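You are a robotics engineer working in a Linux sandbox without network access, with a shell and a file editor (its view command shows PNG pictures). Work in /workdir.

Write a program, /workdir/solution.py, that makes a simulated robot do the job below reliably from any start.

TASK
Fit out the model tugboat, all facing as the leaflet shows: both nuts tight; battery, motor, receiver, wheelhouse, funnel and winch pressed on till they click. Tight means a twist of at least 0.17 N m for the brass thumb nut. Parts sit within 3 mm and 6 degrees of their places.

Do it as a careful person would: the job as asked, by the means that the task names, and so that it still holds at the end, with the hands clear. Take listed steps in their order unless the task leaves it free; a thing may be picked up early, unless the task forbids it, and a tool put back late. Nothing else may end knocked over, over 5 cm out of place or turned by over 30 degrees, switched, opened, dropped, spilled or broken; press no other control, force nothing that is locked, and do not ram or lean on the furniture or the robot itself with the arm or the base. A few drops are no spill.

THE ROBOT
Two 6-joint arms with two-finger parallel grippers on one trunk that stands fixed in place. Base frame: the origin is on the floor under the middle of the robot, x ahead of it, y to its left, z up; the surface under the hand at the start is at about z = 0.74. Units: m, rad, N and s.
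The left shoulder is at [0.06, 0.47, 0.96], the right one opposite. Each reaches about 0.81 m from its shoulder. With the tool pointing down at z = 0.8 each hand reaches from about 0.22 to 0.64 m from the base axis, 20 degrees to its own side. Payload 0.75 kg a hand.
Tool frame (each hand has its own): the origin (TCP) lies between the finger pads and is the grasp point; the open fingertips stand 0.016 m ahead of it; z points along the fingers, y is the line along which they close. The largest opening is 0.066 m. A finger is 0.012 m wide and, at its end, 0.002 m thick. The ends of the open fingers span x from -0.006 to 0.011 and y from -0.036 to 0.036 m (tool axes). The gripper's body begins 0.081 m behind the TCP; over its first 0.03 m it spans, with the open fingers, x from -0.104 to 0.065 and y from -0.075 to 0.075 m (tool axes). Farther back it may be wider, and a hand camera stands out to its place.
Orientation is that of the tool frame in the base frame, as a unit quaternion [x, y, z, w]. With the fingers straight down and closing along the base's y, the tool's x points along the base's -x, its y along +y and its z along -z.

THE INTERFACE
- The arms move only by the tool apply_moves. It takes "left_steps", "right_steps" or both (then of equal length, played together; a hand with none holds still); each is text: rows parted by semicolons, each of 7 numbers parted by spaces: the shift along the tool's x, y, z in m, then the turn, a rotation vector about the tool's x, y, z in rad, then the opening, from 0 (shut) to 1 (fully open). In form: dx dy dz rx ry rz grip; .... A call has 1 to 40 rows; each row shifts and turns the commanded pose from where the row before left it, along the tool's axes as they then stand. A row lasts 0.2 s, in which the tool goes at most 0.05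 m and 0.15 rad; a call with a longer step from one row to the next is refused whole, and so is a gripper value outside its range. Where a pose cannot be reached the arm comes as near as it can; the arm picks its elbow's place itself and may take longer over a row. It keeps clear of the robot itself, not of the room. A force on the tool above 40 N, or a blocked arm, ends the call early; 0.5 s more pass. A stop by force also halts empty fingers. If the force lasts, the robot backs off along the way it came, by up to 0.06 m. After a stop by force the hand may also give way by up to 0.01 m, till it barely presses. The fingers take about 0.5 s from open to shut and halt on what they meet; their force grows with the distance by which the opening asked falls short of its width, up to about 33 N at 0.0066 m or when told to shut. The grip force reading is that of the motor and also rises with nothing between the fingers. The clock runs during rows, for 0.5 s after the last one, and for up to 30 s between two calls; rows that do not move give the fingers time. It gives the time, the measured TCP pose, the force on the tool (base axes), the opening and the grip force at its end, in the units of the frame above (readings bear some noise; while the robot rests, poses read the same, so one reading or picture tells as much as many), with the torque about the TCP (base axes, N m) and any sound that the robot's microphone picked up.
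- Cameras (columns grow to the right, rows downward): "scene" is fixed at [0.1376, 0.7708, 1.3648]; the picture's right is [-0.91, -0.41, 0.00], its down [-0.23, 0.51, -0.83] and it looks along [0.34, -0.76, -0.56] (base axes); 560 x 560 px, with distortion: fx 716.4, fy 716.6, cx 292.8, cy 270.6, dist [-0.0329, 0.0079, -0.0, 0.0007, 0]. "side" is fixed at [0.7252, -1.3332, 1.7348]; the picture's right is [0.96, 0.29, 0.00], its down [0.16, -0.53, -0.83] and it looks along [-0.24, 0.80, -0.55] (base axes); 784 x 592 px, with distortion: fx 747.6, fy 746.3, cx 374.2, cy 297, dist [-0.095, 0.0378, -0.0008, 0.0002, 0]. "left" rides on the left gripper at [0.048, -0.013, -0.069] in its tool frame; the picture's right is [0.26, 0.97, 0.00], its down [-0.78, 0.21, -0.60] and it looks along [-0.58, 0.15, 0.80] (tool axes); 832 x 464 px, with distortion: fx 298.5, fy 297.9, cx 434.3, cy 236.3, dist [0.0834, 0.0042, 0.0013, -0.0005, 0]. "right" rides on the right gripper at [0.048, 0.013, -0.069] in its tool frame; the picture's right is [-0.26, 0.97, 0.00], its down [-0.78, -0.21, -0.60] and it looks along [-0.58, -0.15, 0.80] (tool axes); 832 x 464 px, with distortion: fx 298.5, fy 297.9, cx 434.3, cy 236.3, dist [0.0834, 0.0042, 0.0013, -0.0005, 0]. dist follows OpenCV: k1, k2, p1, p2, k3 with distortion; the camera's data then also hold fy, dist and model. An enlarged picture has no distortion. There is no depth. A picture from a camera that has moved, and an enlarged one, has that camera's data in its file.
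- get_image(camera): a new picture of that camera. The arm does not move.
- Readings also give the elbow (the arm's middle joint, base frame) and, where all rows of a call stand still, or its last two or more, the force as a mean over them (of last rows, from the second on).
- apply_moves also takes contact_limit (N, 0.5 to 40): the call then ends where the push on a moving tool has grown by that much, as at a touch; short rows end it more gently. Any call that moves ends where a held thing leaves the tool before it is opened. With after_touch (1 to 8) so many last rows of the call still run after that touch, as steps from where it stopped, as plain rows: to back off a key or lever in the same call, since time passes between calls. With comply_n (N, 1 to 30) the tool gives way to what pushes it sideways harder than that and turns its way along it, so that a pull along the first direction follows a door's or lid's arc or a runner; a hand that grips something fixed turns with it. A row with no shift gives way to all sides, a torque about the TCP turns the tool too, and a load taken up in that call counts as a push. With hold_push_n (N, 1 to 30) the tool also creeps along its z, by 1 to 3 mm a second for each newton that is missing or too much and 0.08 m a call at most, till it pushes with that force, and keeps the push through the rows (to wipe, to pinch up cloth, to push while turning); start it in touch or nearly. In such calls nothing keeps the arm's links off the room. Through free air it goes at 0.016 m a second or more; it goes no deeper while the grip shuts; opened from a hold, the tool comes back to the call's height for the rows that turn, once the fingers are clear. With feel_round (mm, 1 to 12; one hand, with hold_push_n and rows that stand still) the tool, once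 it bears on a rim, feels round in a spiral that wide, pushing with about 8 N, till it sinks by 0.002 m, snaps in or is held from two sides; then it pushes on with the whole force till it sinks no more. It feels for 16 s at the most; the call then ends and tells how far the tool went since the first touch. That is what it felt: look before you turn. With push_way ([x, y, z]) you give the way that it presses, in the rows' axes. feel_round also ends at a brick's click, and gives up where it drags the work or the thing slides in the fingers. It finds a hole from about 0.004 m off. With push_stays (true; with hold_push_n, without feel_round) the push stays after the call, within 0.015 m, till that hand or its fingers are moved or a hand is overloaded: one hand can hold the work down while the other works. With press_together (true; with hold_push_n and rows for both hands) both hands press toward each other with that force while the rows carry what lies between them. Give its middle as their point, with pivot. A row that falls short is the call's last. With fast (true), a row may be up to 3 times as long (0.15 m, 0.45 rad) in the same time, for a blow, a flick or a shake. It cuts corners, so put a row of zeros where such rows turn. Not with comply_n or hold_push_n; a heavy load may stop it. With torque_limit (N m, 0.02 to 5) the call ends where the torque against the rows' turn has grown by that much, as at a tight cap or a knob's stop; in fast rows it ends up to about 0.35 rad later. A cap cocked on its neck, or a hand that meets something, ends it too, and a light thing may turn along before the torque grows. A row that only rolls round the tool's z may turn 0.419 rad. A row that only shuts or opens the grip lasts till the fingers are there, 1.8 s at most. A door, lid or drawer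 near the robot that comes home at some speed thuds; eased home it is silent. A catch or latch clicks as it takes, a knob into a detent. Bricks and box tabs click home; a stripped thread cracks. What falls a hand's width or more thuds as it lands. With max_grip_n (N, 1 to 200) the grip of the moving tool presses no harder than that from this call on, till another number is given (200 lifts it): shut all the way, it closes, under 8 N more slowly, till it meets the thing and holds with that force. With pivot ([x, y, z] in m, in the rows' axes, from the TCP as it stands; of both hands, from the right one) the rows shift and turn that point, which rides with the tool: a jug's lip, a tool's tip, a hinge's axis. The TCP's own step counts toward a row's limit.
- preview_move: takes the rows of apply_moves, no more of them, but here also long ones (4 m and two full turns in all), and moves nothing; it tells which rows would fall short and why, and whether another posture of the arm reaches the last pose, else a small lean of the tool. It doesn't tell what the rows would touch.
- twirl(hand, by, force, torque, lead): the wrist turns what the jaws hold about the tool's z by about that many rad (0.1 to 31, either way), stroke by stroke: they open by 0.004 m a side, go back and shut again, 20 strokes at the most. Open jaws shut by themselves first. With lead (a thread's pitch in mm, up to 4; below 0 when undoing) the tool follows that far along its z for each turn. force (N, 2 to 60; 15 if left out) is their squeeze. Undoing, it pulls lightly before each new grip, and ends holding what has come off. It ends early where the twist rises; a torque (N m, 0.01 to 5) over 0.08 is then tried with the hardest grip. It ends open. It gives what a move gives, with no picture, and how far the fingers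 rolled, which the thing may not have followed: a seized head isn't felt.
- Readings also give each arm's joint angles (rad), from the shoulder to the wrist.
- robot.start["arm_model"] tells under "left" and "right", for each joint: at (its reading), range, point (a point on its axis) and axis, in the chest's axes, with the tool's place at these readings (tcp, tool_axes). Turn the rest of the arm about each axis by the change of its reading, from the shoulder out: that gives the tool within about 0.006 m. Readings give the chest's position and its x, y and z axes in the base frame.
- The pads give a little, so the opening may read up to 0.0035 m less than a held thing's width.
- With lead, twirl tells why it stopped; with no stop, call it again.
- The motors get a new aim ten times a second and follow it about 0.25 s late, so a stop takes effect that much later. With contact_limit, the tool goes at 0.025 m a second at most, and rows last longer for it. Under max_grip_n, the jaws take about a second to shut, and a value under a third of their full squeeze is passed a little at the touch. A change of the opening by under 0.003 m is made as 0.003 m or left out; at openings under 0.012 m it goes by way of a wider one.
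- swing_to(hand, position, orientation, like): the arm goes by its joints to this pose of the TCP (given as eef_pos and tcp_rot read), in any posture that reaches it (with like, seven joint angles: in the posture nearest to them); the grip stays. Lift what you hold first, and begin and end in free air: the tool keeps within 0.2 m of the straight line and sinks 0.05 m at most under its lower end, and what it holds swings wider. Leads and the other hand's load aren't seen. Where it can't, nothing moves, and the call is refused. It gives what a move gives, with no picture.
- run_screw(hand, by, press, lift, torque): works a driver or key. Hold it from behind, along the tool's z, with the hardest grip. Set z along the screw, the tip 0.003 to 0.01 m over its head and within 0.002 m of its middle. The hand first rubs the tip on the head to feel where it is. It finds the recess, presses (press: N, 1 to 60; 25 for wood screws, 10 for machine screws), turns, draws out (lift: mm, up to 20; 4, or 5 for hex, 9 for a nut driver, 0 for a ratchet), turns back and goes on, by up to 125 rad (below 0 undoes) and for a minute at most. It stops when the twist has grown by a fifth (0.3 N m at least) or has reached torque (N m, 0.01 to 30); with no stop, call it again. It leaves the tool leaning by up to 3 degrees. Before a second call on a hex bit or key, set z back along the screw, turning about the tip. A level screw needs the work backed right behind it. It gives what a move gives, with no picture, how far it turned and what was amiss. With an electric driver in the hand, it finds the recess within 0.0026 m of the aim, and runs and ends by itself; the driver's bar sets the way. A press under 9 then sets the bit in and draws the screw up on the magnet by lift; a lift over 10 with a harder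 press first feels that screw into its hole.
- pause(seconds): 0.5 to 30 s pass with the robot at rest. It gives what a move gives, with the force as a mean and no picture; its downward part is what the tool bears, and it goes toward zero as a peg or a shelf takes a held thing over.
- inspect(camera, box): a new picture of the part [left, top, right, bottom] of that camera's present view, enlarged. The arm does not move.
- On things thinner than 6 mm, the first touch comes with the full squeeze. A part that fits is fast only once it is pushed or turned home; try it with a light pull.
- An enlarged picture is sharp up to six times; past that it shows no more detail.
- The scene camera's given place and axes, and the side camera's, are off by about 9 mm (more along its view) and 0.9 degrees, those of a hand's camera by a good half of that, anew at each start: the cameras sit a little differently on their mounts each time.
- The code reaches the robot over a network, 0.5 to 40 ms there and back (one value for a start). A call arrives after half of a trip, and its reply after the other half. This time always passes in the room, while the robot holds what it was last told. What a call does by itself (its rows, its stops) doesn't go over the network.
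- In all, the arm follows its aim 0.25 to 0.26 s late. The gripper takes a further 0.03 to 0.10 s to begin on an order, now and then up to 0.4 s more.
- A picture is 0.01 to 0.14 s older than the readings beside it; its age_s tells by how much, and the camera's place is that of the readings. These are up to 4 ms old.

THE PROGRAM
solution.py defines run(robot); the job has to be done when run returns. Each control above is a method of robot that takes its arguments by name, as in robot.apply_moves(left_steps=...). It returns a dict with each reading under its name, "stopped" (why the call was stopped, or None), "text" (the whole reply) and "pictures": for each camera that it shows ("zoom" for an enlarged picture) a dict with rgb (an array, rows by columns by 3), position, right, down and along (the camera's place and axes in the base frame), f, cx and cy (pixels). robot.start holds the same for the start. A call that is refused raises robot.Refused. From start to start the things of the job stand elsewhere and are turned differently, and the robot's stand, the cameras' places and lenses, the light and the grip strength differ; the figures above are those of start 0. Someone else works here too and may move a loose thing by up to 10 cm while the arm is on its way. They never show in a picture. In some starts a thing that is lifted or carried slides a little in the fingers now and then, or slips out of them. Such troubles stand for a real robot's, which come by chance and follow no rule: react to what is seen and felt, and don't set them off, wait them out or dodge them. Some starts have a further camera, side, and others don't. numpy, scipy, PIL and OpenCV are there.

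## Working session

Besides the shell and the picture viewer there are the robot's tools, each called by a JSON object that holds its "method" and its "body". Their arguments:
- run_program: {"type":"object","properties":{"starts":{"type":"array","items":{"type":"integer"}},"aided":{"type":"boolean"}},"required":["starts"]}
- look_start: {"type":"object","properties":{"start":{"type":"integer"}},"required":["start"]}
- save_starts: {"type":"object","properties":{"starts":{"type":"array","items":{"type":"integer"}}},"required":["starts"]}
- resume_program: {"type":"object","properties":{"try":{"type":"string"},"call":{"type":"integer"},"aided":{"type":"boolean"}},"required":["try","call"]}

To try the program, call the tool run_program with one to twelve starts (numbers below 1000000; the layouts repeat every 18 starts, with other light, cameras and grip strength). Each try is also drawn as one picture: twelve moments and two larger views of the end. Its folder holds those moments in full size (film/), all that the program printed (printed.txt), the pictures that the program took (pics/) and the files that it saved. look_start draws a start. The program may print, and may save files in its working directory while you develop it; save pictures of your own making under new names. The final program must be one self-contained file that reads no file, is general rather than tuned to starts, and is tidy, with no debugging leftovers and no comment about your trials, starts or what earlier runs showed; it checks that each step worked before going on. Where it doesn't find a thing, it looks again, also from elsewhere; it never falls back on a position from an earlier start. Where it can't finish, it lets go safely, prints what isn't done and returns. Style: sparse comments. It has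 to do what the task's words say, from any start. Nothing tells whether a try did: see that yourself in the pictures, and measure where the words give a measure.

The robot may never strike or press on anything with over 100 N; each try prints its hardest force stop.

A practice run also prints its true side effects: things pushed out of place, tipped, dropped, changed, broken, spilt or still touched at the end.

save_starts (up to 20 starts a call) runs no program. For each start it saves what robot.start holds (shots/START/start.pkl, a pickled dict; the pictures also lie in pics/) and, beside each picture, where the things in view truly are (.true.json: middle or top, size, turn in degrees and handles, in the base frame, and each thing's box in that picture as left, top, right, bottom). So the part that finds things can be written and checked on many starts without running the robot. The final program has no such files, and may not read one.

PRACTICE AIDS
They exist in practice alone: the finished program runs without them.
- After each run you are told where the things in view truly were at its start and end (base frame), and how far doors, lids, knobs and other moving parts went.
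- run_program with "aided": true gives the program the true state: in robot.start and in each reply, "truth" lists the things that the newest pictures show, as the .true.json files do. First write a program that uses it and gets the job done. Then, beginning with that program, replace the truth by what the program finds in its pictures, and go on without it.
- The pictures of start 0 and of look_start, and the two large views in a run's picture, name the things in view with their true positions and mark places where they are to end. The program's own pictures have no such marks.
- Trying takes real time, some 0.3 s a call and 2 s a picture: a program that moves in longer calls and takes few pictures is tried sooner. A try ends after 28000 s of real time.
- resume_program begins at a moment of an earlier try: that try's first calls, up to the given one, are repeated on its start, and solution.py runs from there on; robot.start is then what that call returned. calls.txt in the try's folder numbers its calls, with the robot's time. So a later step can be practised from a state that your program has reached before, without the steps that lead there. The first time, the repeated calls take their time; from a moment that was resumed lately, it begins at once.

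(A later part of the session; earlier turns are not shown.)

```bash
cd /workdir; cat src/h_arm.py src/i_find.py src/ia_recognise.py
```

```text
# ---------------------------------------------------------------- an arm

FULL_OPEN = 0.066
TRAVEL = TABLE + 0.22


class Trouble(Exception):
    pass


def upright(p, yaw=0.0, pitch=0.0):
    """A tool pose with the fingers down; at yaw 0 the camera is on the robot's side and pitch > 0 lifts it."""
    return pose(rot(UP * yaw) @ np.diag([-1.0, 1, -1]) @ rot([0, pitch, 0]), p)


def raised(T, dz):
    return shift(0, 0, dz) @ T


def line(A, B, step=0.04, turn=0.12):
    d = gap(A, B)
    n = int(max(norm(d[:3]) / step, norm(d[3:]) / turn)) + 1
    return [nudge(A, d * (i + 1) / n) for i in range(n)]


class Arm:
    """Poses are true ones, except for read (what the motors tell) and aim (what they were told).
    After a push or a stop the aim is adrift: known only roughly."""

    def __init__(self, robot, side):
        self.robot, self.side = robot, side
        self.chain = Chain(robot.start['arm_model'][side], robot.start['chest position'])
        self.note(robot.start)
        self.calibration = Calibration(self.chain, inv(self.read) @ View(robot.start['pictures'][side]).given)
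        self.opening, self.held = self.width, None
        self.swing(raised(self.read, 0.01))

    def note(self, reply):
        self.reply = reply
        self.read = pose(Rotation.from_quat(reply[self.side + '_tcp_rot']).as_matrix(), reply[self.side + '_eef_pos'])
        self.q = self.chain.angles(self.read)
        self.width = reply[self.side + '_width']
        self.force = np.array(reply.get(self.side + '_mean force', reply[self.side + '_force']))

    @property
    def T(self):
        return self.calibration.tool(self.q)

    def reading_for(self, T):
        return self.chain.tool(self.calibration.reading_for(self.chain.within(T)))

    def aim_for(self, T):
        """The aim that brings the sinking hand to T."""
        read = self.reading_for(T)
        out = read[:2, 3] - self.chain.shoulder[:2]
        return self.chain.within(shift(*(out * 0.004), 0.012 * norm(out)) @ read)

    def swing(self, aim):
        self.note(self.robot.swing_to(hand=self.side, position=aim[:3, 3].tolist(),
                                      orientation=Rotation.from_matrix(aim[:3, :3]).as_quat().tolist()))
        self.aim, self.adrift = aim, False

    def play(self, aims=(), rest=2, **options):
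        """Leads the aim through poses; False if the robot stopped on the way."""
        rows = []
        for aim in aims:
            for T in line(self.aim, aim, 0.048, 0.145):
                rows.append(np.round(gap(self.aim, T), 6))
                self.aim = nudge(self.aim, rows[-1])
        rows += [np.zeros(6)] * rest
        grip = min(self.opening / FULL_OPEN, 1)
        for i in range(0, len(rows), 40):
            text = ';'.join(' '.join(f'{v:.6f}' for v in (*row, grip)) for row in rows[i:i + 40])
            self.note(self.robot.apply_moves(**{self.side + '_steps': text}, **options))
            if self.reply['stopped']:
                self.aim, self.adrift = self.read, True
                return False
        return True

    def travel(self, T, height=TRAVEL, rest=2):
        """Up, across and down to T."""
        if self.adrift:
            self.play(self.chain.within(np.array(line(self.aim, raised(self.aim, max(height - self.aim[2, 3], 0))))))
            self.swing(self.chain.within(raised(self.read, 0.015)))
        goal = self.aim_for(T)
        A, B = (self.chain.within(raised(X, max(height - X[2, 3], 0))) for X in (self.aim, goal))
        turn = np.abs(self.chain.angles(A) - self.chain.angles(B)).max() + norm(A[:3, 2] - B[:3, 2])
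        n = int(max(norm(A[:3, 3] - B[:3, 3]) / 0.04, turn / 0.13)) + 1
        way = [*line(self.aim, raised(self.aim, A[2, 3] - self.aim[2, 3])),
               *self.chain.between(A, B, np.arange(1, n + 1) / n), *line(raised(goal, B[2, 3] - goal[2, 3]), goal)]
        return self.play(self.chain.within(np.array(way)), rest)

    def descend(self, T):
        self.play(line(self.aim, self.aim_for(T), 0.015))

    def step(self, T, drop, point):
        """Sinks by drop while a point of the hand moves over its place at T. The sticky elbow is spared."""
        now = self.T
        error = gap(now @ point, raised(T, apply(now, point[:3, 3])[2] - apply(T, point[:3, 3])[2]) @ point)
        J = adjoint(inv(point)) @ self.chain.slopes(self.q + self.calibration.x[:6])
        weight = np.linalg.inv(spread(0.4, 0.4, 0.4, 0.6, 0.6, 0.3))
        turn = np.linalg.solve(J.T @ weight @ J + np.diag([0, 0, 0.01 ** -2, 0, 0, 0]), J.T @ weight @ error)
        aim = raised(self.chain.tool(self.chain.angles(self.aim) + 0.8 * turn), -drop)
        return self.play(line(self.aim, self.chain.within(aim), 0.008))

    def lower(self, T, point, tolerance, clear=0.0):
        """Brings the hand down to T in shrinking steps; it stays clear above T while it is far off to the side."""
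        for count in range(10):
            error = (self.T @ point - T @ point)[:3, 3]
            off = max(norm(error[:2]), abs(gap(T, self.T)[5]) * 0.03)
            log('   lower', np.round(error / MM, 1), np.round(gap(T, self.T)[3:] / DEG, 1))
            if error[2] < 1.2 * MM and (off < tolerance or count > 7):
                break
            drop = error[2] * (0.55 if error[2] > 4 * MM else 0.9)
            if off > 2.5 * tolerance and count < 5:
                drop = min(drop, 0.6 * (error[2] - clear))
            if not self.step(T, max(drop, 0), point):
                raise Trouble('the hand met something on its way down')

    def unstick(self):
        """The aim at which the shoulder, having last sunk, is about to rise."""
        out = norm(self.read[:2, 3] - self.chain.shoulder[:2])
        return self.chain.tool(self.chain.angles(self.aim) - [0, 0.045 * out, 0.006, 0, 0, 0])

    def rise(self, height, speed=0.012):
        start = self.unstick()
        way = np.array([start, *line(start, raised(start, height), speed)])
        return self.play(self.chain.within(way))

    def push(self, force, aims=(), rest=2, **options):
        """Bears straight down; tells whether something snapped home."""
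        self.play(aims, rest, hold_push_n=force, push_way=np.round(-self.T[2, :3], 4).tolist(), **options)
        self.aim, self.adrift = self.read, True
        return 'snap' in self.reply['text']

    def open(self, opening, **options):
        self.opening = min(opening, FULL_OPEN)
        self.play(rest=3, **options)

    def picture(self, box=None):
        if box is None:
            view = View(self.robot.get_image(camera=self.side)['pictures'][self.side])
        else:
            view = View(self.robot.inspect(camera=self.side, box=[int(v) for v in box])['pictures']['zoom'])
        view.arm, view.width = self, self.width
        view.q = self.chain.angles(view.given @ inv(self.calibration.nominal))
        return view


# ---------------------------------------------------------------- finding things

def camera(view):
    calibration = view.arm.calibration
    return calibration.tool(view.q) @ calibration.mount


def own_fingers(view):
    return [(fingers(round(view.width, 4)), inv(view.arm.calibration.mount))]


def doubt(view, T, cov):
    """Covariance, in its own axes, of the pose in which the view should show a thing at T."""
    calibration = view.arm.calibration
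    J = adjoint(inv(T) @ camera(view))
    slopes = calibration.slopes(view.q)
    return J @ (slopes @ calibration.cov @ slopes.T + SHAKE) @ J.T + cov


def visible(view, P):
    """Where the view shows the points P, and which of them it shows clear of the fingers."""
    if not hasattr(view, 'hidden'):
        uv = np.stack(np.meshgrid(*(np.arange(0, n + 6, 6) for n in view.size)), -1)
        hit = cast(own_fingers(view), view.rays(uv))[3].reshape(uv.shape[:2]) >= 0
        view.hidden = cv2.dilate(hit.astype(np.float32), np.ones((3, 3)))
    X = apply(inv(camera(view)), P)
    uv = view.project(X)
    return uv, view.inside(uv) & (X[..., 2] > 0.02) & (sample(view.hidden, uv / 6) < 0.1)


def plan_grid(step):
    return np.stack(np.meshgrid(np.arange(0.12, 0.9, step), np.arange(-0.8, 0.8, step), TABLE, indexing='ij'), -1)[:, :, 0]


def flatten(view, P):
    """The view's tones at the points P of a level plane, and the weight that each deserves."""
    uv, shown = visible(view, P)
    sight = camera(view)[:3, 3] - P
    steep = sight[..., 2] / norm(sight)
    return sample(view.blurred(0.8), uv), shown * (steep > 0.45) * steep ** 4


def greenness(tone, weight):
    green = tone @ np.array([-0.5, 1, -0.5], np.float32)
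    return np.clip((green - np.median(green[weight > 0])) / 0.08 - 1, -0.3, 1)


def contrast(tone, weight):
    light = tone.mean(2)
    return np.clip(light - cv2.GaussianBlur(light, (0, 0), 4), -0.3, 0.3)


DECK_PATTERN = greenness, [(inset(OUTLINE, -15), -1), (OUTLINE, 1), (box(-75, 69, -22, 22, 0, 0)[[0, 2, 6, 4], :2], -1)]
HULL_PATTERN = contrast, [(inset(OUTLINE, -2), -1), (inset(OUTLINE, 4.3), 1), (inset(OUTLINE, 11), 0)]


def match(pattern, views, height, foot=0.0, keep=6):
    """Likely poses of a boat-shaped thing whose pattern lies at a height over its foot."""
    feature, shapes = pattern
    step, half = 3 * MM, 64
    P = plan_grid(step) + UP * (foot + height)
    total, weights = 0, 1e-3
    for view in views:
        tone, weight = flatten(view, P)
        if weight.any():
            total, weights = total + feature(tone, weight) * weight, weights + weight
    image = np.pad(np.broadcast_to(total / weights, P.shape[:2]).astype(np.float32), half)
    found = []
    for yaw in np.arange(0, 360, 3) * DEG:
        template = np.zeros((2 * half + 1, 2 * half + 1), np.uint8) + 128
        for outline, value in shapes:
            corners = outline @ rot(UP * yaw)[:2, :2].T * MM / step + half
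            cv2.fillPoly(template, [np.round(corners[:, ::-1] * 16).astype(np.int32)], 128 + 100 * value, cv2.LINE_AA, 4)
        score = cv2.matchTemplate(image, template.astype(np.float32) - 128, cv2.TM_CCORR)
        at = np.unravel_index(score.argmax(), score.shape)
        found.append((score[at], flat(P[at] - UP * height, yaw)))
    peaks = [f for i, f in enumerate(found) if f[0] >= max(found[i - 1][0], found[(i + 1) % len(found)][0])]
    return [T for _, T in sorted(peaks, key=lambda f: -f[0])[:keep]]


def settle(model, views, T, cov, others=()):
    """Fits a model near the pose T (camera's axes), searching as widely as the covariance calls for."""
    view = views[0]
    points = model.points[::len(model.points) // 40 + 1]
    sigmas = np.linalg.cholesky(cov + 1e-12 * np.eye(6)).T
    uv = view.project(apply(T, points))
    near = view.inside(uv, -50)
    if not near.any():
        return Fit(T, np.zeros((6, 6)), 0.0, 0)
    moves = np.array([view.project(apply(nudge(T, d), points[near])) - uv[near] for d in sigmas])
    radius = 2.5 * np.sqrt((moves ** 2).sum((0, 2)).mean())
    starts = [T]
    if radius > 10:
        turn = np.sqrt(np.trace(cov[3:, 3:]))
        turns = np.arange(-int(min(2 * turn, 0.25) / 0.05), int(min(2 * turn, 0.25) / 0.05) + 1) * 0.05
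        starts += [S for _, S in slide(model, view, T, min(radius, 90), others, turns, sigma=2.5 if radius < 30 else 4)]
    reaches = (6, 4, 3) if radius < 6 else (10, 6, 3) if radius < 30 else (20, 12, 6, 3)
    fits = [fit(model, views, S, cov * 4, others, reaches, prior=T) for S in starts]
    stiffness = np.linalg.inv(cov * 4)
    return max(fits, key=lambda f: f.support * np.sqrt(f.count) / (1 + gap(T, f.T) @ stiffness @ gap(T, f.T) / 40))


# ---------------------------------------------------------------- telling the loose parts apart

CELL, DOT, SKETCH, BEARINGS = 3 * MM, 2 * MM, 21, 36


def unhidden(view, P, things):
    uv, shown = visible(view, P)
    for thing in things:
        back = inv(thing.T)
        shown[shown] = thing.model.entry(apply(back, camera(view)[:3, 3]), apply(back, P[shown]), 7 * MM)[0] > 1
    return uv, shown


def worth(view, P, things):
    """How good a look the view has at the points P."""
    uv, shown = unhidden(view, P, things)
    sight = camera(view)[:3, 3] - P
    steep = sight[..., 2] / norm(sight)
    return uv, shown * (steep > 0.45) * steep ** 2 * 0.3 / np.maximum(norm(sight), 0.2)


def oddness(tone):
    light = tone.mean(-1)
    return np.hypot(norm(tone - light[..., None]) / 0.13, light / np.where(light > 0, 0.4, 0.6))


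def find_ground(view, things):
    """Gives the view its tones relative to the bare table's, and how unlike bare table each pixel is."""
    P = plan_grid(0.01)
    uv, shown = unhidden(view, P[(P[..., 0] > 0.22) & (P[..., 0] < 0.66) & (np.abs(P[..., 1]) < 0.38)], things)
    tone, edges = view.blurred(1.0), norm(view.field(0))
    ground = np.median(sample(tone, uv[shown]), 0) if shown.sum() > 20 else np.log(np.add(TABLE_GREY, 24))
    small, busy = (cv2.resize(a, None, fx=0.125, fy=0.125, interpolation=cv2.INTER_AREA) for a in (tone, edges))
    for _ in range(3):
        weight = np.float32((busy < 0.1) & (oddness(small - ground) < 0.7))[..., None] + 1e-4
        ground = (cv2.GaussianBlur(weight * small + 1e-3 * ground, (0, 0), 6)
                  / (cv2.GaussianBlur(weight, (0, 0), 6)[..., None] + 1e-3))
    view.relative = tone - cv2.resize(np.float32(ground), tuple(view.size))
    odd = np.minimum(np.maximum(oddness(view.relative) ** 2, 3 * edges), 1)
    view.clutter = cv2.morphologyEx(np.float32(odd), cv2.MORPH_CLOSE, np.ones((9, 9)))


def clutter_map(views, things):
    """The share of the views in which each cell of the table is not bare, and how well the cell is seen."""
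    total, weights = 0, 0
    for view in views:
        uv, weight = worth(view, plan_grid(CELL) + UP * 4 * MM, things)
        total, weights = total + weight * sample(view.clutter, uv), weights + weight
    return (total + 1e-3) / (weights + 1e-3), weights


def disc(diameter):
    return cv2.getStructuringElement(cv2.MORPH_ELLIPSE, (int(diameter / CELL) | 1,) * 2)


def broad(mask, diameter):
    return cv2.morphologyEx(np.uint8(mask), cv2.MORPH_OPEN, disc(diameter)) > 0


def distance(mask):
    """From each cell to the mask's edge; below 0 inside."""
    return (cv2.distanceTransform(np.uint8(~mask), cv2.DIST_L2, 5) - cv2.distanceTransform(np.uint8(mask), cv2.DIST_L2, 5)) * CELL


def clearance(things, P):
    return np.min([thing.model.room(apply(inv(thing.T), P)) for thing in things], 0)


class Table:
    """The table top, and what else than the known things stands on it."""

    LOW, SLOPE = 0.085, 1.8

    def __init__(self, views, things):
        P = plan_grid(CELL)
        share, weight = clutter_map(views, things)
        known = clearance(things, P + UP * 2 * MM) < 12 * MM
        labels = cv2.connectedComponents(np.uint8(~broad(share > 0.6, 0.014) | known), connectivity=4)[1]
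        bare = labels == np.bincount(labels[known]).argmax()
        top = np.zeros(bare.shape, np.uint8)
        cv2.fillConvexPoly(top, np.int32(cv2.boxPoints(cv2.minAreaRect(cv2.findNonZero(np.uint8(broad(bare, 0.03)))))), 1)
        self.corner = P[0, 0, :2]
        self.edge = -distance(top > 0)
        self.other = distance(broad(~bare & (top > 0), 0.03))
        self.spots = P[(self.edge > 0) & broad((share > 0.65) & (weight > 0.02), 0.015) & ~known
                       & ~broad((share > 0.6) & ~known, 0.12)]
        self.bare = np.float32((share < 0.55) | known)

    def at(self, grid, P):
        return sample(grid, ((P[..., :2] - self.corner) / CELL)[..., ::-1])

    def room(self, P):
        """Level distance from the other things, which are taken to be the taller the broader they are."""
        height = P[..., 2] - TABLE
        return self.at(self.other, P) + (height > self.LOW) * height / self.SLOPE


def screen(middle, sight, half):
    """A square of dots facing along the sight, and its axes."""
    right = np.cross(UP, sight) / norm(np.cross(UP, sight))
    axes = np.array([np.cross(sight, right), right])
    return middle + (np.indices((2 * half + 1,) * 2).transpose(1, 2, 0) - half) @ axes * DOT, axes


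def traits(tone):
    """Hue, lightness and edges of a small picture, each kept within bounds."""
    tone = cv2.GaussianBlur(np.float32(tone), (0, 0), 0.6)
    hue = tone[..., :3] @ np.array([[0.7, -0.4], [0, 0.8], [-0.7, -0.4]])
    light = tone[..., :3].mean(2)
    gx, gy = np.gradient(tone, axis=(0, 1))
    xx, yy, xy = (gx * gx).sum(2), (gy * gy).sum(2), (gx * gy).sum(2)
    edges = np.dstack([xx - yy, 2 * xy]) / (xx + yy + 0.09 ** 2)[..., None]
    return np.float32(np.dstack([hue / np.hypot(norm(hue), 0.3)[..., None], 0.6 * light / np.hypot(light, 0.6), edges]))


@functools.lru_cache(60)
def sketches(model, slope, far):
    """The traits of a model seen from each bearing at a slope, and the dots that tell of it."""
    looks, windows = [], []
    for bearing in np.arange(BEARINGS) * 2 * np.pi / BEARINGS:
        sight = rot(UP * bearing) @ [np.cos(slope), 0, np.sin(slope)]
        dots = screen(UP * 15 * MM, sight, SKETCH)[0]
        t, face = (a.reshape(dots.shape[:2]) for a in model.entry(UP * 15 * MM + far * sight, dots.reshape(-1, 3)))
        hit = np.isfinite(t)
        looks.append(traits(np.dstack([model.tones[face] - np.log(np.add(TABLE_GREY, 24)), 0 * hit + 0.4]) * hit[..., None]))
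        windows.append(cv2.dilate(np.float32(hit), cv2.getStructuringElement(cv2.MORPH_ELLIPSE, (9, 9))))
    looks, windows = np.array(looks), np.array(windows)
    return looks.reshape(BEARINGS, -1), (looks ** 2).sum(3).reshape(BEARINGS, -1), windows.reshape(BEARINGS, -1)


def likeness(models, views, spots, things):
    """For spots close together: how much each model, at each yaw, looks like what the views show."""
    middle = spots.mean(0) + UP * 15 * MM
    near = middle + box(-12, 12, -12, 12, -12, 0) * MM
    ranked = sorted(((worth(view, near, things)[1].mean(), i) for i, view in enumerate(views)), reverse=True)
    total, weights = np.zeros((len(spots), len(models), BEARINGS)), 0.03
    for weight, i in ranked[:5]:
        if weight <= 0.2 * ranked[0][0]:
            break
        sight = camera(views[i])[:3, 3] - middle
        dots, axes = screen(middle, sight / norm(sight), SKETCH + 12)
        uv, shown = unhidden(views[i], dots - sight / norm(sight) * 5 * MM, things)
        seen = traits(sample(views[i].relative, visible(views[i], dots)[0])) * shown[..., None]
        corners = np.round((spots - spots.mean(0)) @ axes.T / DOT).astype(int).clip(-12, 12) + 12
        seen, power, shown = (np.array([a[r:r + 2 * SKETCH + 1, c:c + 2 * SKETCH + 1].ravel() for r, c in corners])
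                              for a in (seen, (seen ** 2).sum(2), np.float32(shown)))
        slope = min(round(np.arcsin(sight[2] / norm(sight)) / DEG / 10) * 10, 88) * DEG
        order = (round(np.arctan2(sight[1], sight[0]) / (2 * np.pi) * BEARINGS) - np.arange(BEARINGS)) % BEARINGS
        for k, model in enumerate(models):
            looks, powers, windows = sketches(model, slope, 0.3 if norm(sight) > 0.19 else 0.12)
            due = shown @ powers.T
            share = weight * (due / powers.sum(1)) ** 2
            alike = seen @ looks.T / np.sqrt((due + 1) * (power @ windows.T + 0.15 * due + 1))
            total[:, k] += (share * alike)[:, order]
            weights = weights + np.eye(len(models))[k][:, None] * share[:, None, order]
    return total / weights


def has_bore(views, T, things):
    """Tells a thumb nut from a domed one by the dark hole in its top."""
    centres = apply(T, level(np.indices((7, 7)).reshape(2, -1).T - 3, 16) * MM)
    total, weights = 0, 1e-3
    for view in views:
        uv, weight = worth(view, centres, things)
        if weight.min() > 0:
            light = view.relative.mean(2)
            around = sample(light, visible(view, centres[:, None] + circle(0, 7 * MM, n=10))[0])
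            total += weight.mean() * np.clip((around.min(1) - sample(light, uv)).max(), 0, 0.4)
            weights += weight.mean()
    return total / weights > 0.2


def recognise(views, spots, table, things):
    """What lies at the spots, the likeliest first: (likeness, kind, pose)."""
    tiles = np.unique(spots // 0.03, axis=0, return_inverse=True)[1].ravel()
    guesses, found = [], []
    for tile in set(tiles):
        group = spots[tiles == tile]
        score = likeness([kind.model for kind in SMALL], views, group, things)
        for k, kind in enumerate(SMALL):
            spot, yaw = np.unravel_index(score[:, k].argmax(), score[:, k].shape)
            bare = table.at(table.bare, group[spot] + circle(0, kind.radius + 18 * MM)).mean()
            guesses.append((score[spot, k, yaw] - 0.15 * (1 - bare), kind, flat(group[spot], yaw * 2 * np.pi / BEARINGS)))
    for score, kind, T in sorted(guesses, key=lambda guess: -guess[0]):
        if score > 0.25 and all(norm((T - S)[:2, 3]) > 0.7 * (kind.radius + other.radius) + 4 * MM for _, other, S in found):
            found.append((score, kind, T))
    return [(score, kind, T) for score, kind, T in found if kind is not NUT or has_bore(views, T, things)]
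```

```bash
cd /workdir; cat src/j_plan.py src/k_scene.py
```

```text
# ---------------------------------------------------------------- grasps and ways

GAP = 4 * MM
PLATFORM_X, PLATFORM_Z = 0.168, 0.845
SKEWS = (0, -10, 10, -20, 20, -30, 30)
DETOUR = 4.0


class Thing:
    """Its seat is its pose in the hull's axes once it is fitted."""

    seat = None

    def __init__(self, kind, T):
        self.kind, self.model, self.T = kind, kind.model, T


class Grasp:
    """A tool pose in a part's axes. A skewed one turns the part square as the fingers shut."""

    def __init__(self, model, grip, turn, tilt, skew):
        way, width, (x, y, z), tip = grip
        depth = z - tip
        self.contact = np.array([x, y, max(z, tip + depth * np.cos(tilt) + 5 * abs(np.sin(tilt)))]) * MM
        self.point = shift(*(TIP - UP * depth * MM))
        self.T = upright(self.contact, (way - 90) * DEG + turn + skew, tilt) @ inv(self.point)
        self.tip, self.width, self.tilt, self.skew = tip * MM, width * MM, tilt, skew
        self.opening = (width / np.cos(skew) + 18 * abs(np.tan(skew))) * MM + 2 * GAP
        clear = model.room(apply(self.T, BODY_POINTS) - UP * 4 * MM).min() > 3 * MM
        self.cost = (tilt / 0.6) ** 2 + (skew / 0.2) ** 2 if clear else np.inf


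@functools.cache
def grasps(kind, skew):
    return [Grasp(kind.model, grip, turn, tilt * DEG, skew * DEG) for grip in kind.grips
            for turn in (0, np.pi) for tilt in range(-50, 51, 5)]


class Planner:
    """Weighs the ways of moving one thing among the others."""

    def __init__(self, arms, table, thing, things):
        self.arms, self.table, self.thing, self.kind = arms, table, thing, thing.kind
        self.others = [other for other in things if other is not thing and (thing.seat is None or other.seat is None)]

    def room(self, tools, opening):
        """The least distance of the hand from all else, for each tool pose."""
        P = np.float32(hand_points(opening) @ tools[:, :3, :3].transpose(0, 2, 1) + tools[:, None, :3, 3])
        free = np.minimum(self.table.room(P), np.maximum(P[..., 0] - PLATFORM_X, P[..., 2] - PLATFORM_Z))
        least = np.minimum(free.min(1), P[:, -len(BODY_POINTS):, 2].min(1) - TABLE - 8 * MM)
        least[P[..., 2].min(1) < TABLE + 2 * MM] = 0
        for other in self.others:
            if norm(tools[:, :2, 3] - other.T[:2, 3]).min() < other.kind.radius + 0.2:
                near = P[..., 2] < other.T[2, 3] + other.kind.height + 2 * MM
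                near[near] = norm(P[near][:, :2] - other.T[:2, 3]) < other.kind.radius + 25 * MM
                np.minimum.at(least, np.nonzero(near)[0], other.model.room(apply(inv(other.T), P[near] - UP * 1.5 * MM)))
        return least

    def judge(self, arm, choice, poses):
        """The cost of each grasp at each of the thing's poses; infinite where it cannot be had."""
        tools = poses[:, None] @ np.array([grasp.T for grasp in choice])
        openings = np.array([grasp.opening for grasp in choice])
        cost = np.array([grasp.cost for grasp in choice]) + 3 * np.exp(-np.maximum(arm.chain.slack(tools), 0) / 0.02)
        cost[~(arm.chain.allows(tools) & arm.chain.allows(raised(tools, 0.05)) & (openings <= FULL_OPEN))] = np.inf
        for opening in set(openings):
            which = np.argwhere(np.isfinite(cost) & (openings == opening))
            for k in range(0, len(which), 200):
                some = tuple(which[k:k + 200].T)
                free = self.room(tools[some], opening)
                cost[some] += np.where(free > 0, 4 * np.exp(-np.abs(free) / 0.004), np.inf)
        return cost

    def judge_seat(self, arm, choice, seat):
        """Parts are best pressed on straight from above, and nuts can only be turned so."""
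        poses = seat @ self.kind.turns
        tilt = np.arccos(np.clip([-(seat @ grasp.T)[2, 2] for grasp in choice], -1, 1))
        return self.judge(arm, choice, poses) + (tilt / (0.05 if self.kind is NUT else 0.2)) ** 2

    def spare(self, poses):
        """How much bare table is left round the thing at each of the poses."""
        corner, grid = self.thing.model.relief
        cells = np.argwhere(grid[::4, ::4, 1] < 2 * MM) * 4
        P = level(corner[:2] + cells * MM, 2 * MM) @ poses[:, :3, :3].transpose(0, 2, 1) + poses[:, None, :3, 3]
        return np.min([clearance(self.others, P), self.table.room(P), self.table.at(self.table.edge, P) + self.kind.radius / 8], (0, 2))

    def stands(self, near):
        """Poses on free stretches of the table, by place and yaw."""
        places = [p for p in plan_grid(0.036).reshape(-1, 3) if 0.22 < p[0] < 0.6 and abs(p[1] - near[1]) < 0.36]
        yaws = np.array([flat((0, 0, 0), yaw * DEG) for yaw in range(0, 360, 30)])
        poses = np.array([flat(p) @ yaws for p in places])
        return poses[[self.spare(row).min() > 12 * MM for row in poses]].reshape(-1, 12, 4, 4)

    def picks(self):
        """For each arm and square grasp: the least cost of taking the thing so, and the skew and turn for it."""
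        poses = flat(self.thing.T[:3, 3], yaw_of(self.thing.T)) @ self.kind.turns
        skews = SKEWS if self.kind in SMALL and not self.kind.round else (0,)
        cost = np.array([[self.judge(arm, grasps(self.kind, skew), poses) for skew in skews] for arm in self.arms])
        return cost.transpose(0, 3, 1, 2)

    def choose(self, picks, onward):
        total = picks + onward[:, :, None, None]
        arm, grasp, skew, turn = np.unravel_index(total.argmin(), total.shape)
        if np.isinf(total.min()):
            raise Trouble(f'no grasp on the {self.kind.name} leads on')
        chosen = grasps(self.kind, SKEWS[skew])[grasp]
        log('plan', self.kind.name, self.arms[arm].side, 'w', round(chosen.width / MM), 'tilt', round(chosen.tilt / DEG), 'skew', SKEWS[skew], 'cost', round(picks[arm, grasp, skew, turn], 1), round(onward[arm, grasp], 1))
        self.thing.T = self.thing.T @ self.kind.turns[turn]
        return self.arms[arm], chosen

    def toward(self, seat):
        """The arm and grasp with which to begin the way to a seat, if need be by way of stands on the table."""
        choice, picks = grasps(self.kind, 0), self.picks()
        onward = direct = np.array([self.judge_seat(arm, choice, seat).min(0) for arm in self.arms])
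        self.poses, self.rest = np.zeros((0, 4, 4)), np.zeros(0)
        if (picks.min((2, 3)) + direct).min() > picks.min() + direct.min() + DETOUR and self.kind in SMALL:
            stands = self.stands(seat[:3, 3])
            self.poses = stands.reshape(-1, 4, 4)
            cost = np.array([self.judge(arm, choice, self.poses) for arm in self.arms])
            for _ in range(2):
                rest = (cost + onward[:, None]).min((0, 2)).reshape(stands.shape[:2])
                self.rest = DETOUR + (np.repeat(rest.min(1), 12) if self.kind.round else rest.ravel())
                onward = np.minimum(direct, (cost + self.rest[:, None]).min(1))
        return self.choose(picks, onward)

    def next_place(self, arm, grasp, seat):
        """Where to put the thing as it now sits in the fingers, and whether that is its seat."""
        actual = copy.copy(grasp)
        actual.T, actual.cost, actual.opening = inv(arm.grip), 0, grasp.width + 2 * GAP
        direct = self.judge_seat(arm, [actual], seat)[:, 0]
        detour = np.r_[self.judge(arm, [actual], self.poses)[:, 0] + self.rest, np.inf]
        log('onward', round(direct.min(), 1), round(detour.min(), 1))
        if min(direct.min(), detour.min()) == np.inf:
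            return None, False
        if direct.min() < detour.min():
            return self.kind.turns[direct.argmin()], True
        return self.poses[detour.argmin()], False

    def to_table(self, poses, costs):
        """The arm, grasp and pose for a move to one of the poses."""
        total = np.array([self.judge(arm, grasps(self.kind, 0), poses) for arm in self.arms]) + costs[:, None]
        arm, grasp = self.choose(self.picks(), total.min(1))
        return arm, grasp, poses[total[self.arms.index(arm), :, grasps(self.kind, 0).index(grasp)].argmin()]


# ---------------------------------------------------------------- what is known of the table

SURVEY = ((0.28, 0.1, 1.0, 0, 15), (0.3, 0.12, 0.98, -70, 10), (0.3, 0.0, 1.0, 0, 0), (0.42, 0.1, 1.0, -60, 10),
          (0.45, 0.1, 0.98, 60, 0), (0.5, 0.15, 1.0, 0, 20), (0.52, 0.2, 0.98, -90, 0), (0.52, 0.3, 1.0, 0, 15),
          (0.4, 0.3, 1.0, 0, 20), (0.3, 0.3, 1.0, 0, 10))
STILL = spread(1, 1, 1, 0.1, 0.1, 0.3)


class Scene:
    def __init__(self, robot):
        self.robot = robot
        self.arms = [Arm(robot, side) for side in ('left', 'right')]
        self.sightings, self.things, self.busy = [], [], None

    def use(self, arm):
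        """Parks the other arm."""
        if arm is not self.busy:
            for other in self.arms:
                if other is not arm:
                    other.travel(upright((0.27, np.sign(other.chain.shoulder[1]) * 0.5, 1.02)))
            self.busy = arm

    def learn(self, view, place, found):
        self.sightings.append(Sighting(view.arm.calibration, view.q, place, found))
        adjust([arm.calibration for arm in self.arms], self.sightings)

    def survey(self):
        views = []
        for arm in self.arms:
            self.use(arm)
            side = np.sign(arm.chain.shoulder[1])
            for x, y, z, yaw, pitch in SURVEY:
                arm.travel(upright((x, side * y, z), side * yaw * DEG, pitch * DEG))
                views.append(arm.picture())
        return views

    def search(self, kind, pattern, views, height):
        best = None
        for T in match(pattern, views, height, keep=4):
            view = max(views, key=lambda v: visible(v, apply(T, kind.model.points[::10]))[1].sum())
            found = settle(kind.model, [view], inv(camera(view)) @ T, doubt(view, T, spread(3, 3, 1, 0.1, 0.1, 2)),
                           own_fingers(view))
            if best is None or found.support > best[0].support:
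                best = found, view, T
        return best

    def confirm(self, kind, place, view):
        found = settle(kind.model, [view], inv(camera(view)) @ place.T, doubt(view, place.T, STILL), own_fingers(view))
        if found.support > 0.35 and found.count > 40:
            self.learn(view, place, found)

    def calibrate(self, views):
        """Finds the deck and the hull, and from them where the hands and their cameras truly are."""
        P, deck = plan_grid(0.01), None

        def green(view):
            tone, weight = flatten(view, P)
            return weight.any() and ((greenness(tone, weight) > 0.5) * weight).sum()

        for arm in self.arms:
            own = sorted((v for v in views if v.arm is arm), key=green, reverse=True)
            for view in own[::4]:
                mount = arm.calibration.mount
                cov = adjoint(mount) @ arm.calibration.cov[9:, 9:] @ adjoint(mount).T + SHAKE
                self.learn(view, None, settle(fingers(round(view.width, 4)), [view], inv(mount), cov))
            found, view, T = self.search(DECK, DECK_PATTERN, own[:1], PLATE_Z * MM)
            deck = deck or Place(T)
            self.learn(view, deck, found)
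            for view in own[1:]:
                self.confirm(DECK, deck, view)
        found, best, T = self.search(HULL, HULL_PATTERN, views, RIM_Z * MM)
        hull = Place(T)
        self.learn(best, hull, found)
        for view in views:
            if view is not best:
                self.confirm(HULL, hull, view)
        self.hull, self.deck = Thing(HULL, hull.T), Thing(DECK, deck.T)
        self.hull.seat = np.eye(4)
        self.things += [self.hull, self.deck]

    def look_at(self, spot, earlier=()):
        """A steep, clear view of a spot, from elsewhere than the earlier ones."""
        options = []
        for arm in self.arms:
            mount = arm.calibration.mount
            for yaw, pitch in itertools.product(range(0, 360, 20), range(-50, 21, 10)):
                T = upright((0, 0, 0), yaw * DEG, pitch * DEG)
                eye, sight = apply(T, mount[:3, 3]), T[:3, :3] @ mount[:3, :3] @ (0, -0.2, 1)
                T[:3, 3] = spot - eye + sight * (TRAVEL + eye[2] - spot[2]) / sight[2]
                eye += T[:3, 3]
                if arm.chain.allows(T):
                    back = inv(self.hull.T)
                    hidden = np.isfinite(HULL.model.entry(apply(back, eye), apply(back, spot[None]), 0.02)[0][0])
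                    used = sum(np.exp(-norm(camera(view)[:3, 3] - eye) / 0.06) for view in earlier)
                    options.append((-sight[2] / norm(sight) - 0.3 * hidden - 0.3 * used + 0.03 * (arm is self.busy), arm, T))
        if not options:
            raise Trouble('a place is out of sight')
        _, arm, T = max(options, key=lambda o: o[0])
        self.use(arm)
        arm.opening = FULL_OPEN
        arm.travel(T)
        view = arm.picture()
        view.spot = spot
        find_ground(view, self.things)
        return view

    def look_behind_hull(self, views):
        spots = [p for p in apply(self.hull.T, level(inset(OUTLINE, -45), 5) * MM) if p[0] > self.hull.T[0, 3] + 0.07]
        for _ in range(3):
            seen = sum(worth(view, np.array(spots), self.things)[1] for view in views)
            if seen.min() < 1.5:
                views.append(self.look_at(spots[seen.argmin()], views))

    def find_parts(self, views):
        """Finds every small part; doubtful ones get a closer look."""
        for view in views:
            find_ground(view, self.things)
        self.look_behind_hull(views)
        table = Table(views, self.things)
        found = recognise(views, table.spots, table, self.things)
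        for _ in range(6):
            doubts = [rival for kind in SMALL for rival in self.doubtful(kind, len(kind.seats), found, views[len(SURVEY) * 2:])]
            if not doubts:
                break
            spot = doubts[0][:3, 3]
            log('doubt', np.round(spot, 3))
            views.append(self.look_at(spot, views))
            found = [f for f in found if norm(f[2][:3, 3] - spot) > 0.04]
            found += recognise(views, table.spots[norm(table.spots - spot) < 0.03], table, self.things)
            found.sort(key=lambda f: -f[0])
        log('found', ' '.join(f'{kind.name[:3]}{score * 100:.0f}' for score, kind, _ in found))
        for kind in SMALL:
            self.things += [Thing(kind, T) for _, other, T in found if other is kind][:len(kind.seats)]
        self.table = Table(views, self.things)

    @staticmethod
    def doubtful(kind, count, found, looks):
        """Poses of the last part of a kind and of its rival, if it is close and they have had no look yet."""
        pair = [f for f in found if f[1] is kind][count - 1:count + 1]
        if len(pair) < 2 or pair[0][0] > pair[1][0] + 0.07:
            return []
        return [T for _, _, T in pair if all(norm(look.spot - T[:3, 3]) > 0.03 for look in looks)]

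    def in_sight(self, view, *but):
        """All that may hide a thing from the view, in the camera's axes."""
        back = inv(camera(view))
        others = [(t.model, back @ t.T) for t in self.things if t not in but and norm((back @ t.T)[:3, 3]) < 0.4]
        return others + own_fingers(view)

    def locate(self, view, thing, cov):
        """Corrects a thing's pose from a view; tells how well it fitted."""
        found = settle(thing.model, [view], inv(camera(view)) @ thing.T, doubt(view, thing.T, cov), self.in_sight(view, thing))
        log('locate', thing.kind.name, round(found.support, 2), found.count, fm(gap(thing.T, camera(view) @ found.T)))
        return found
```

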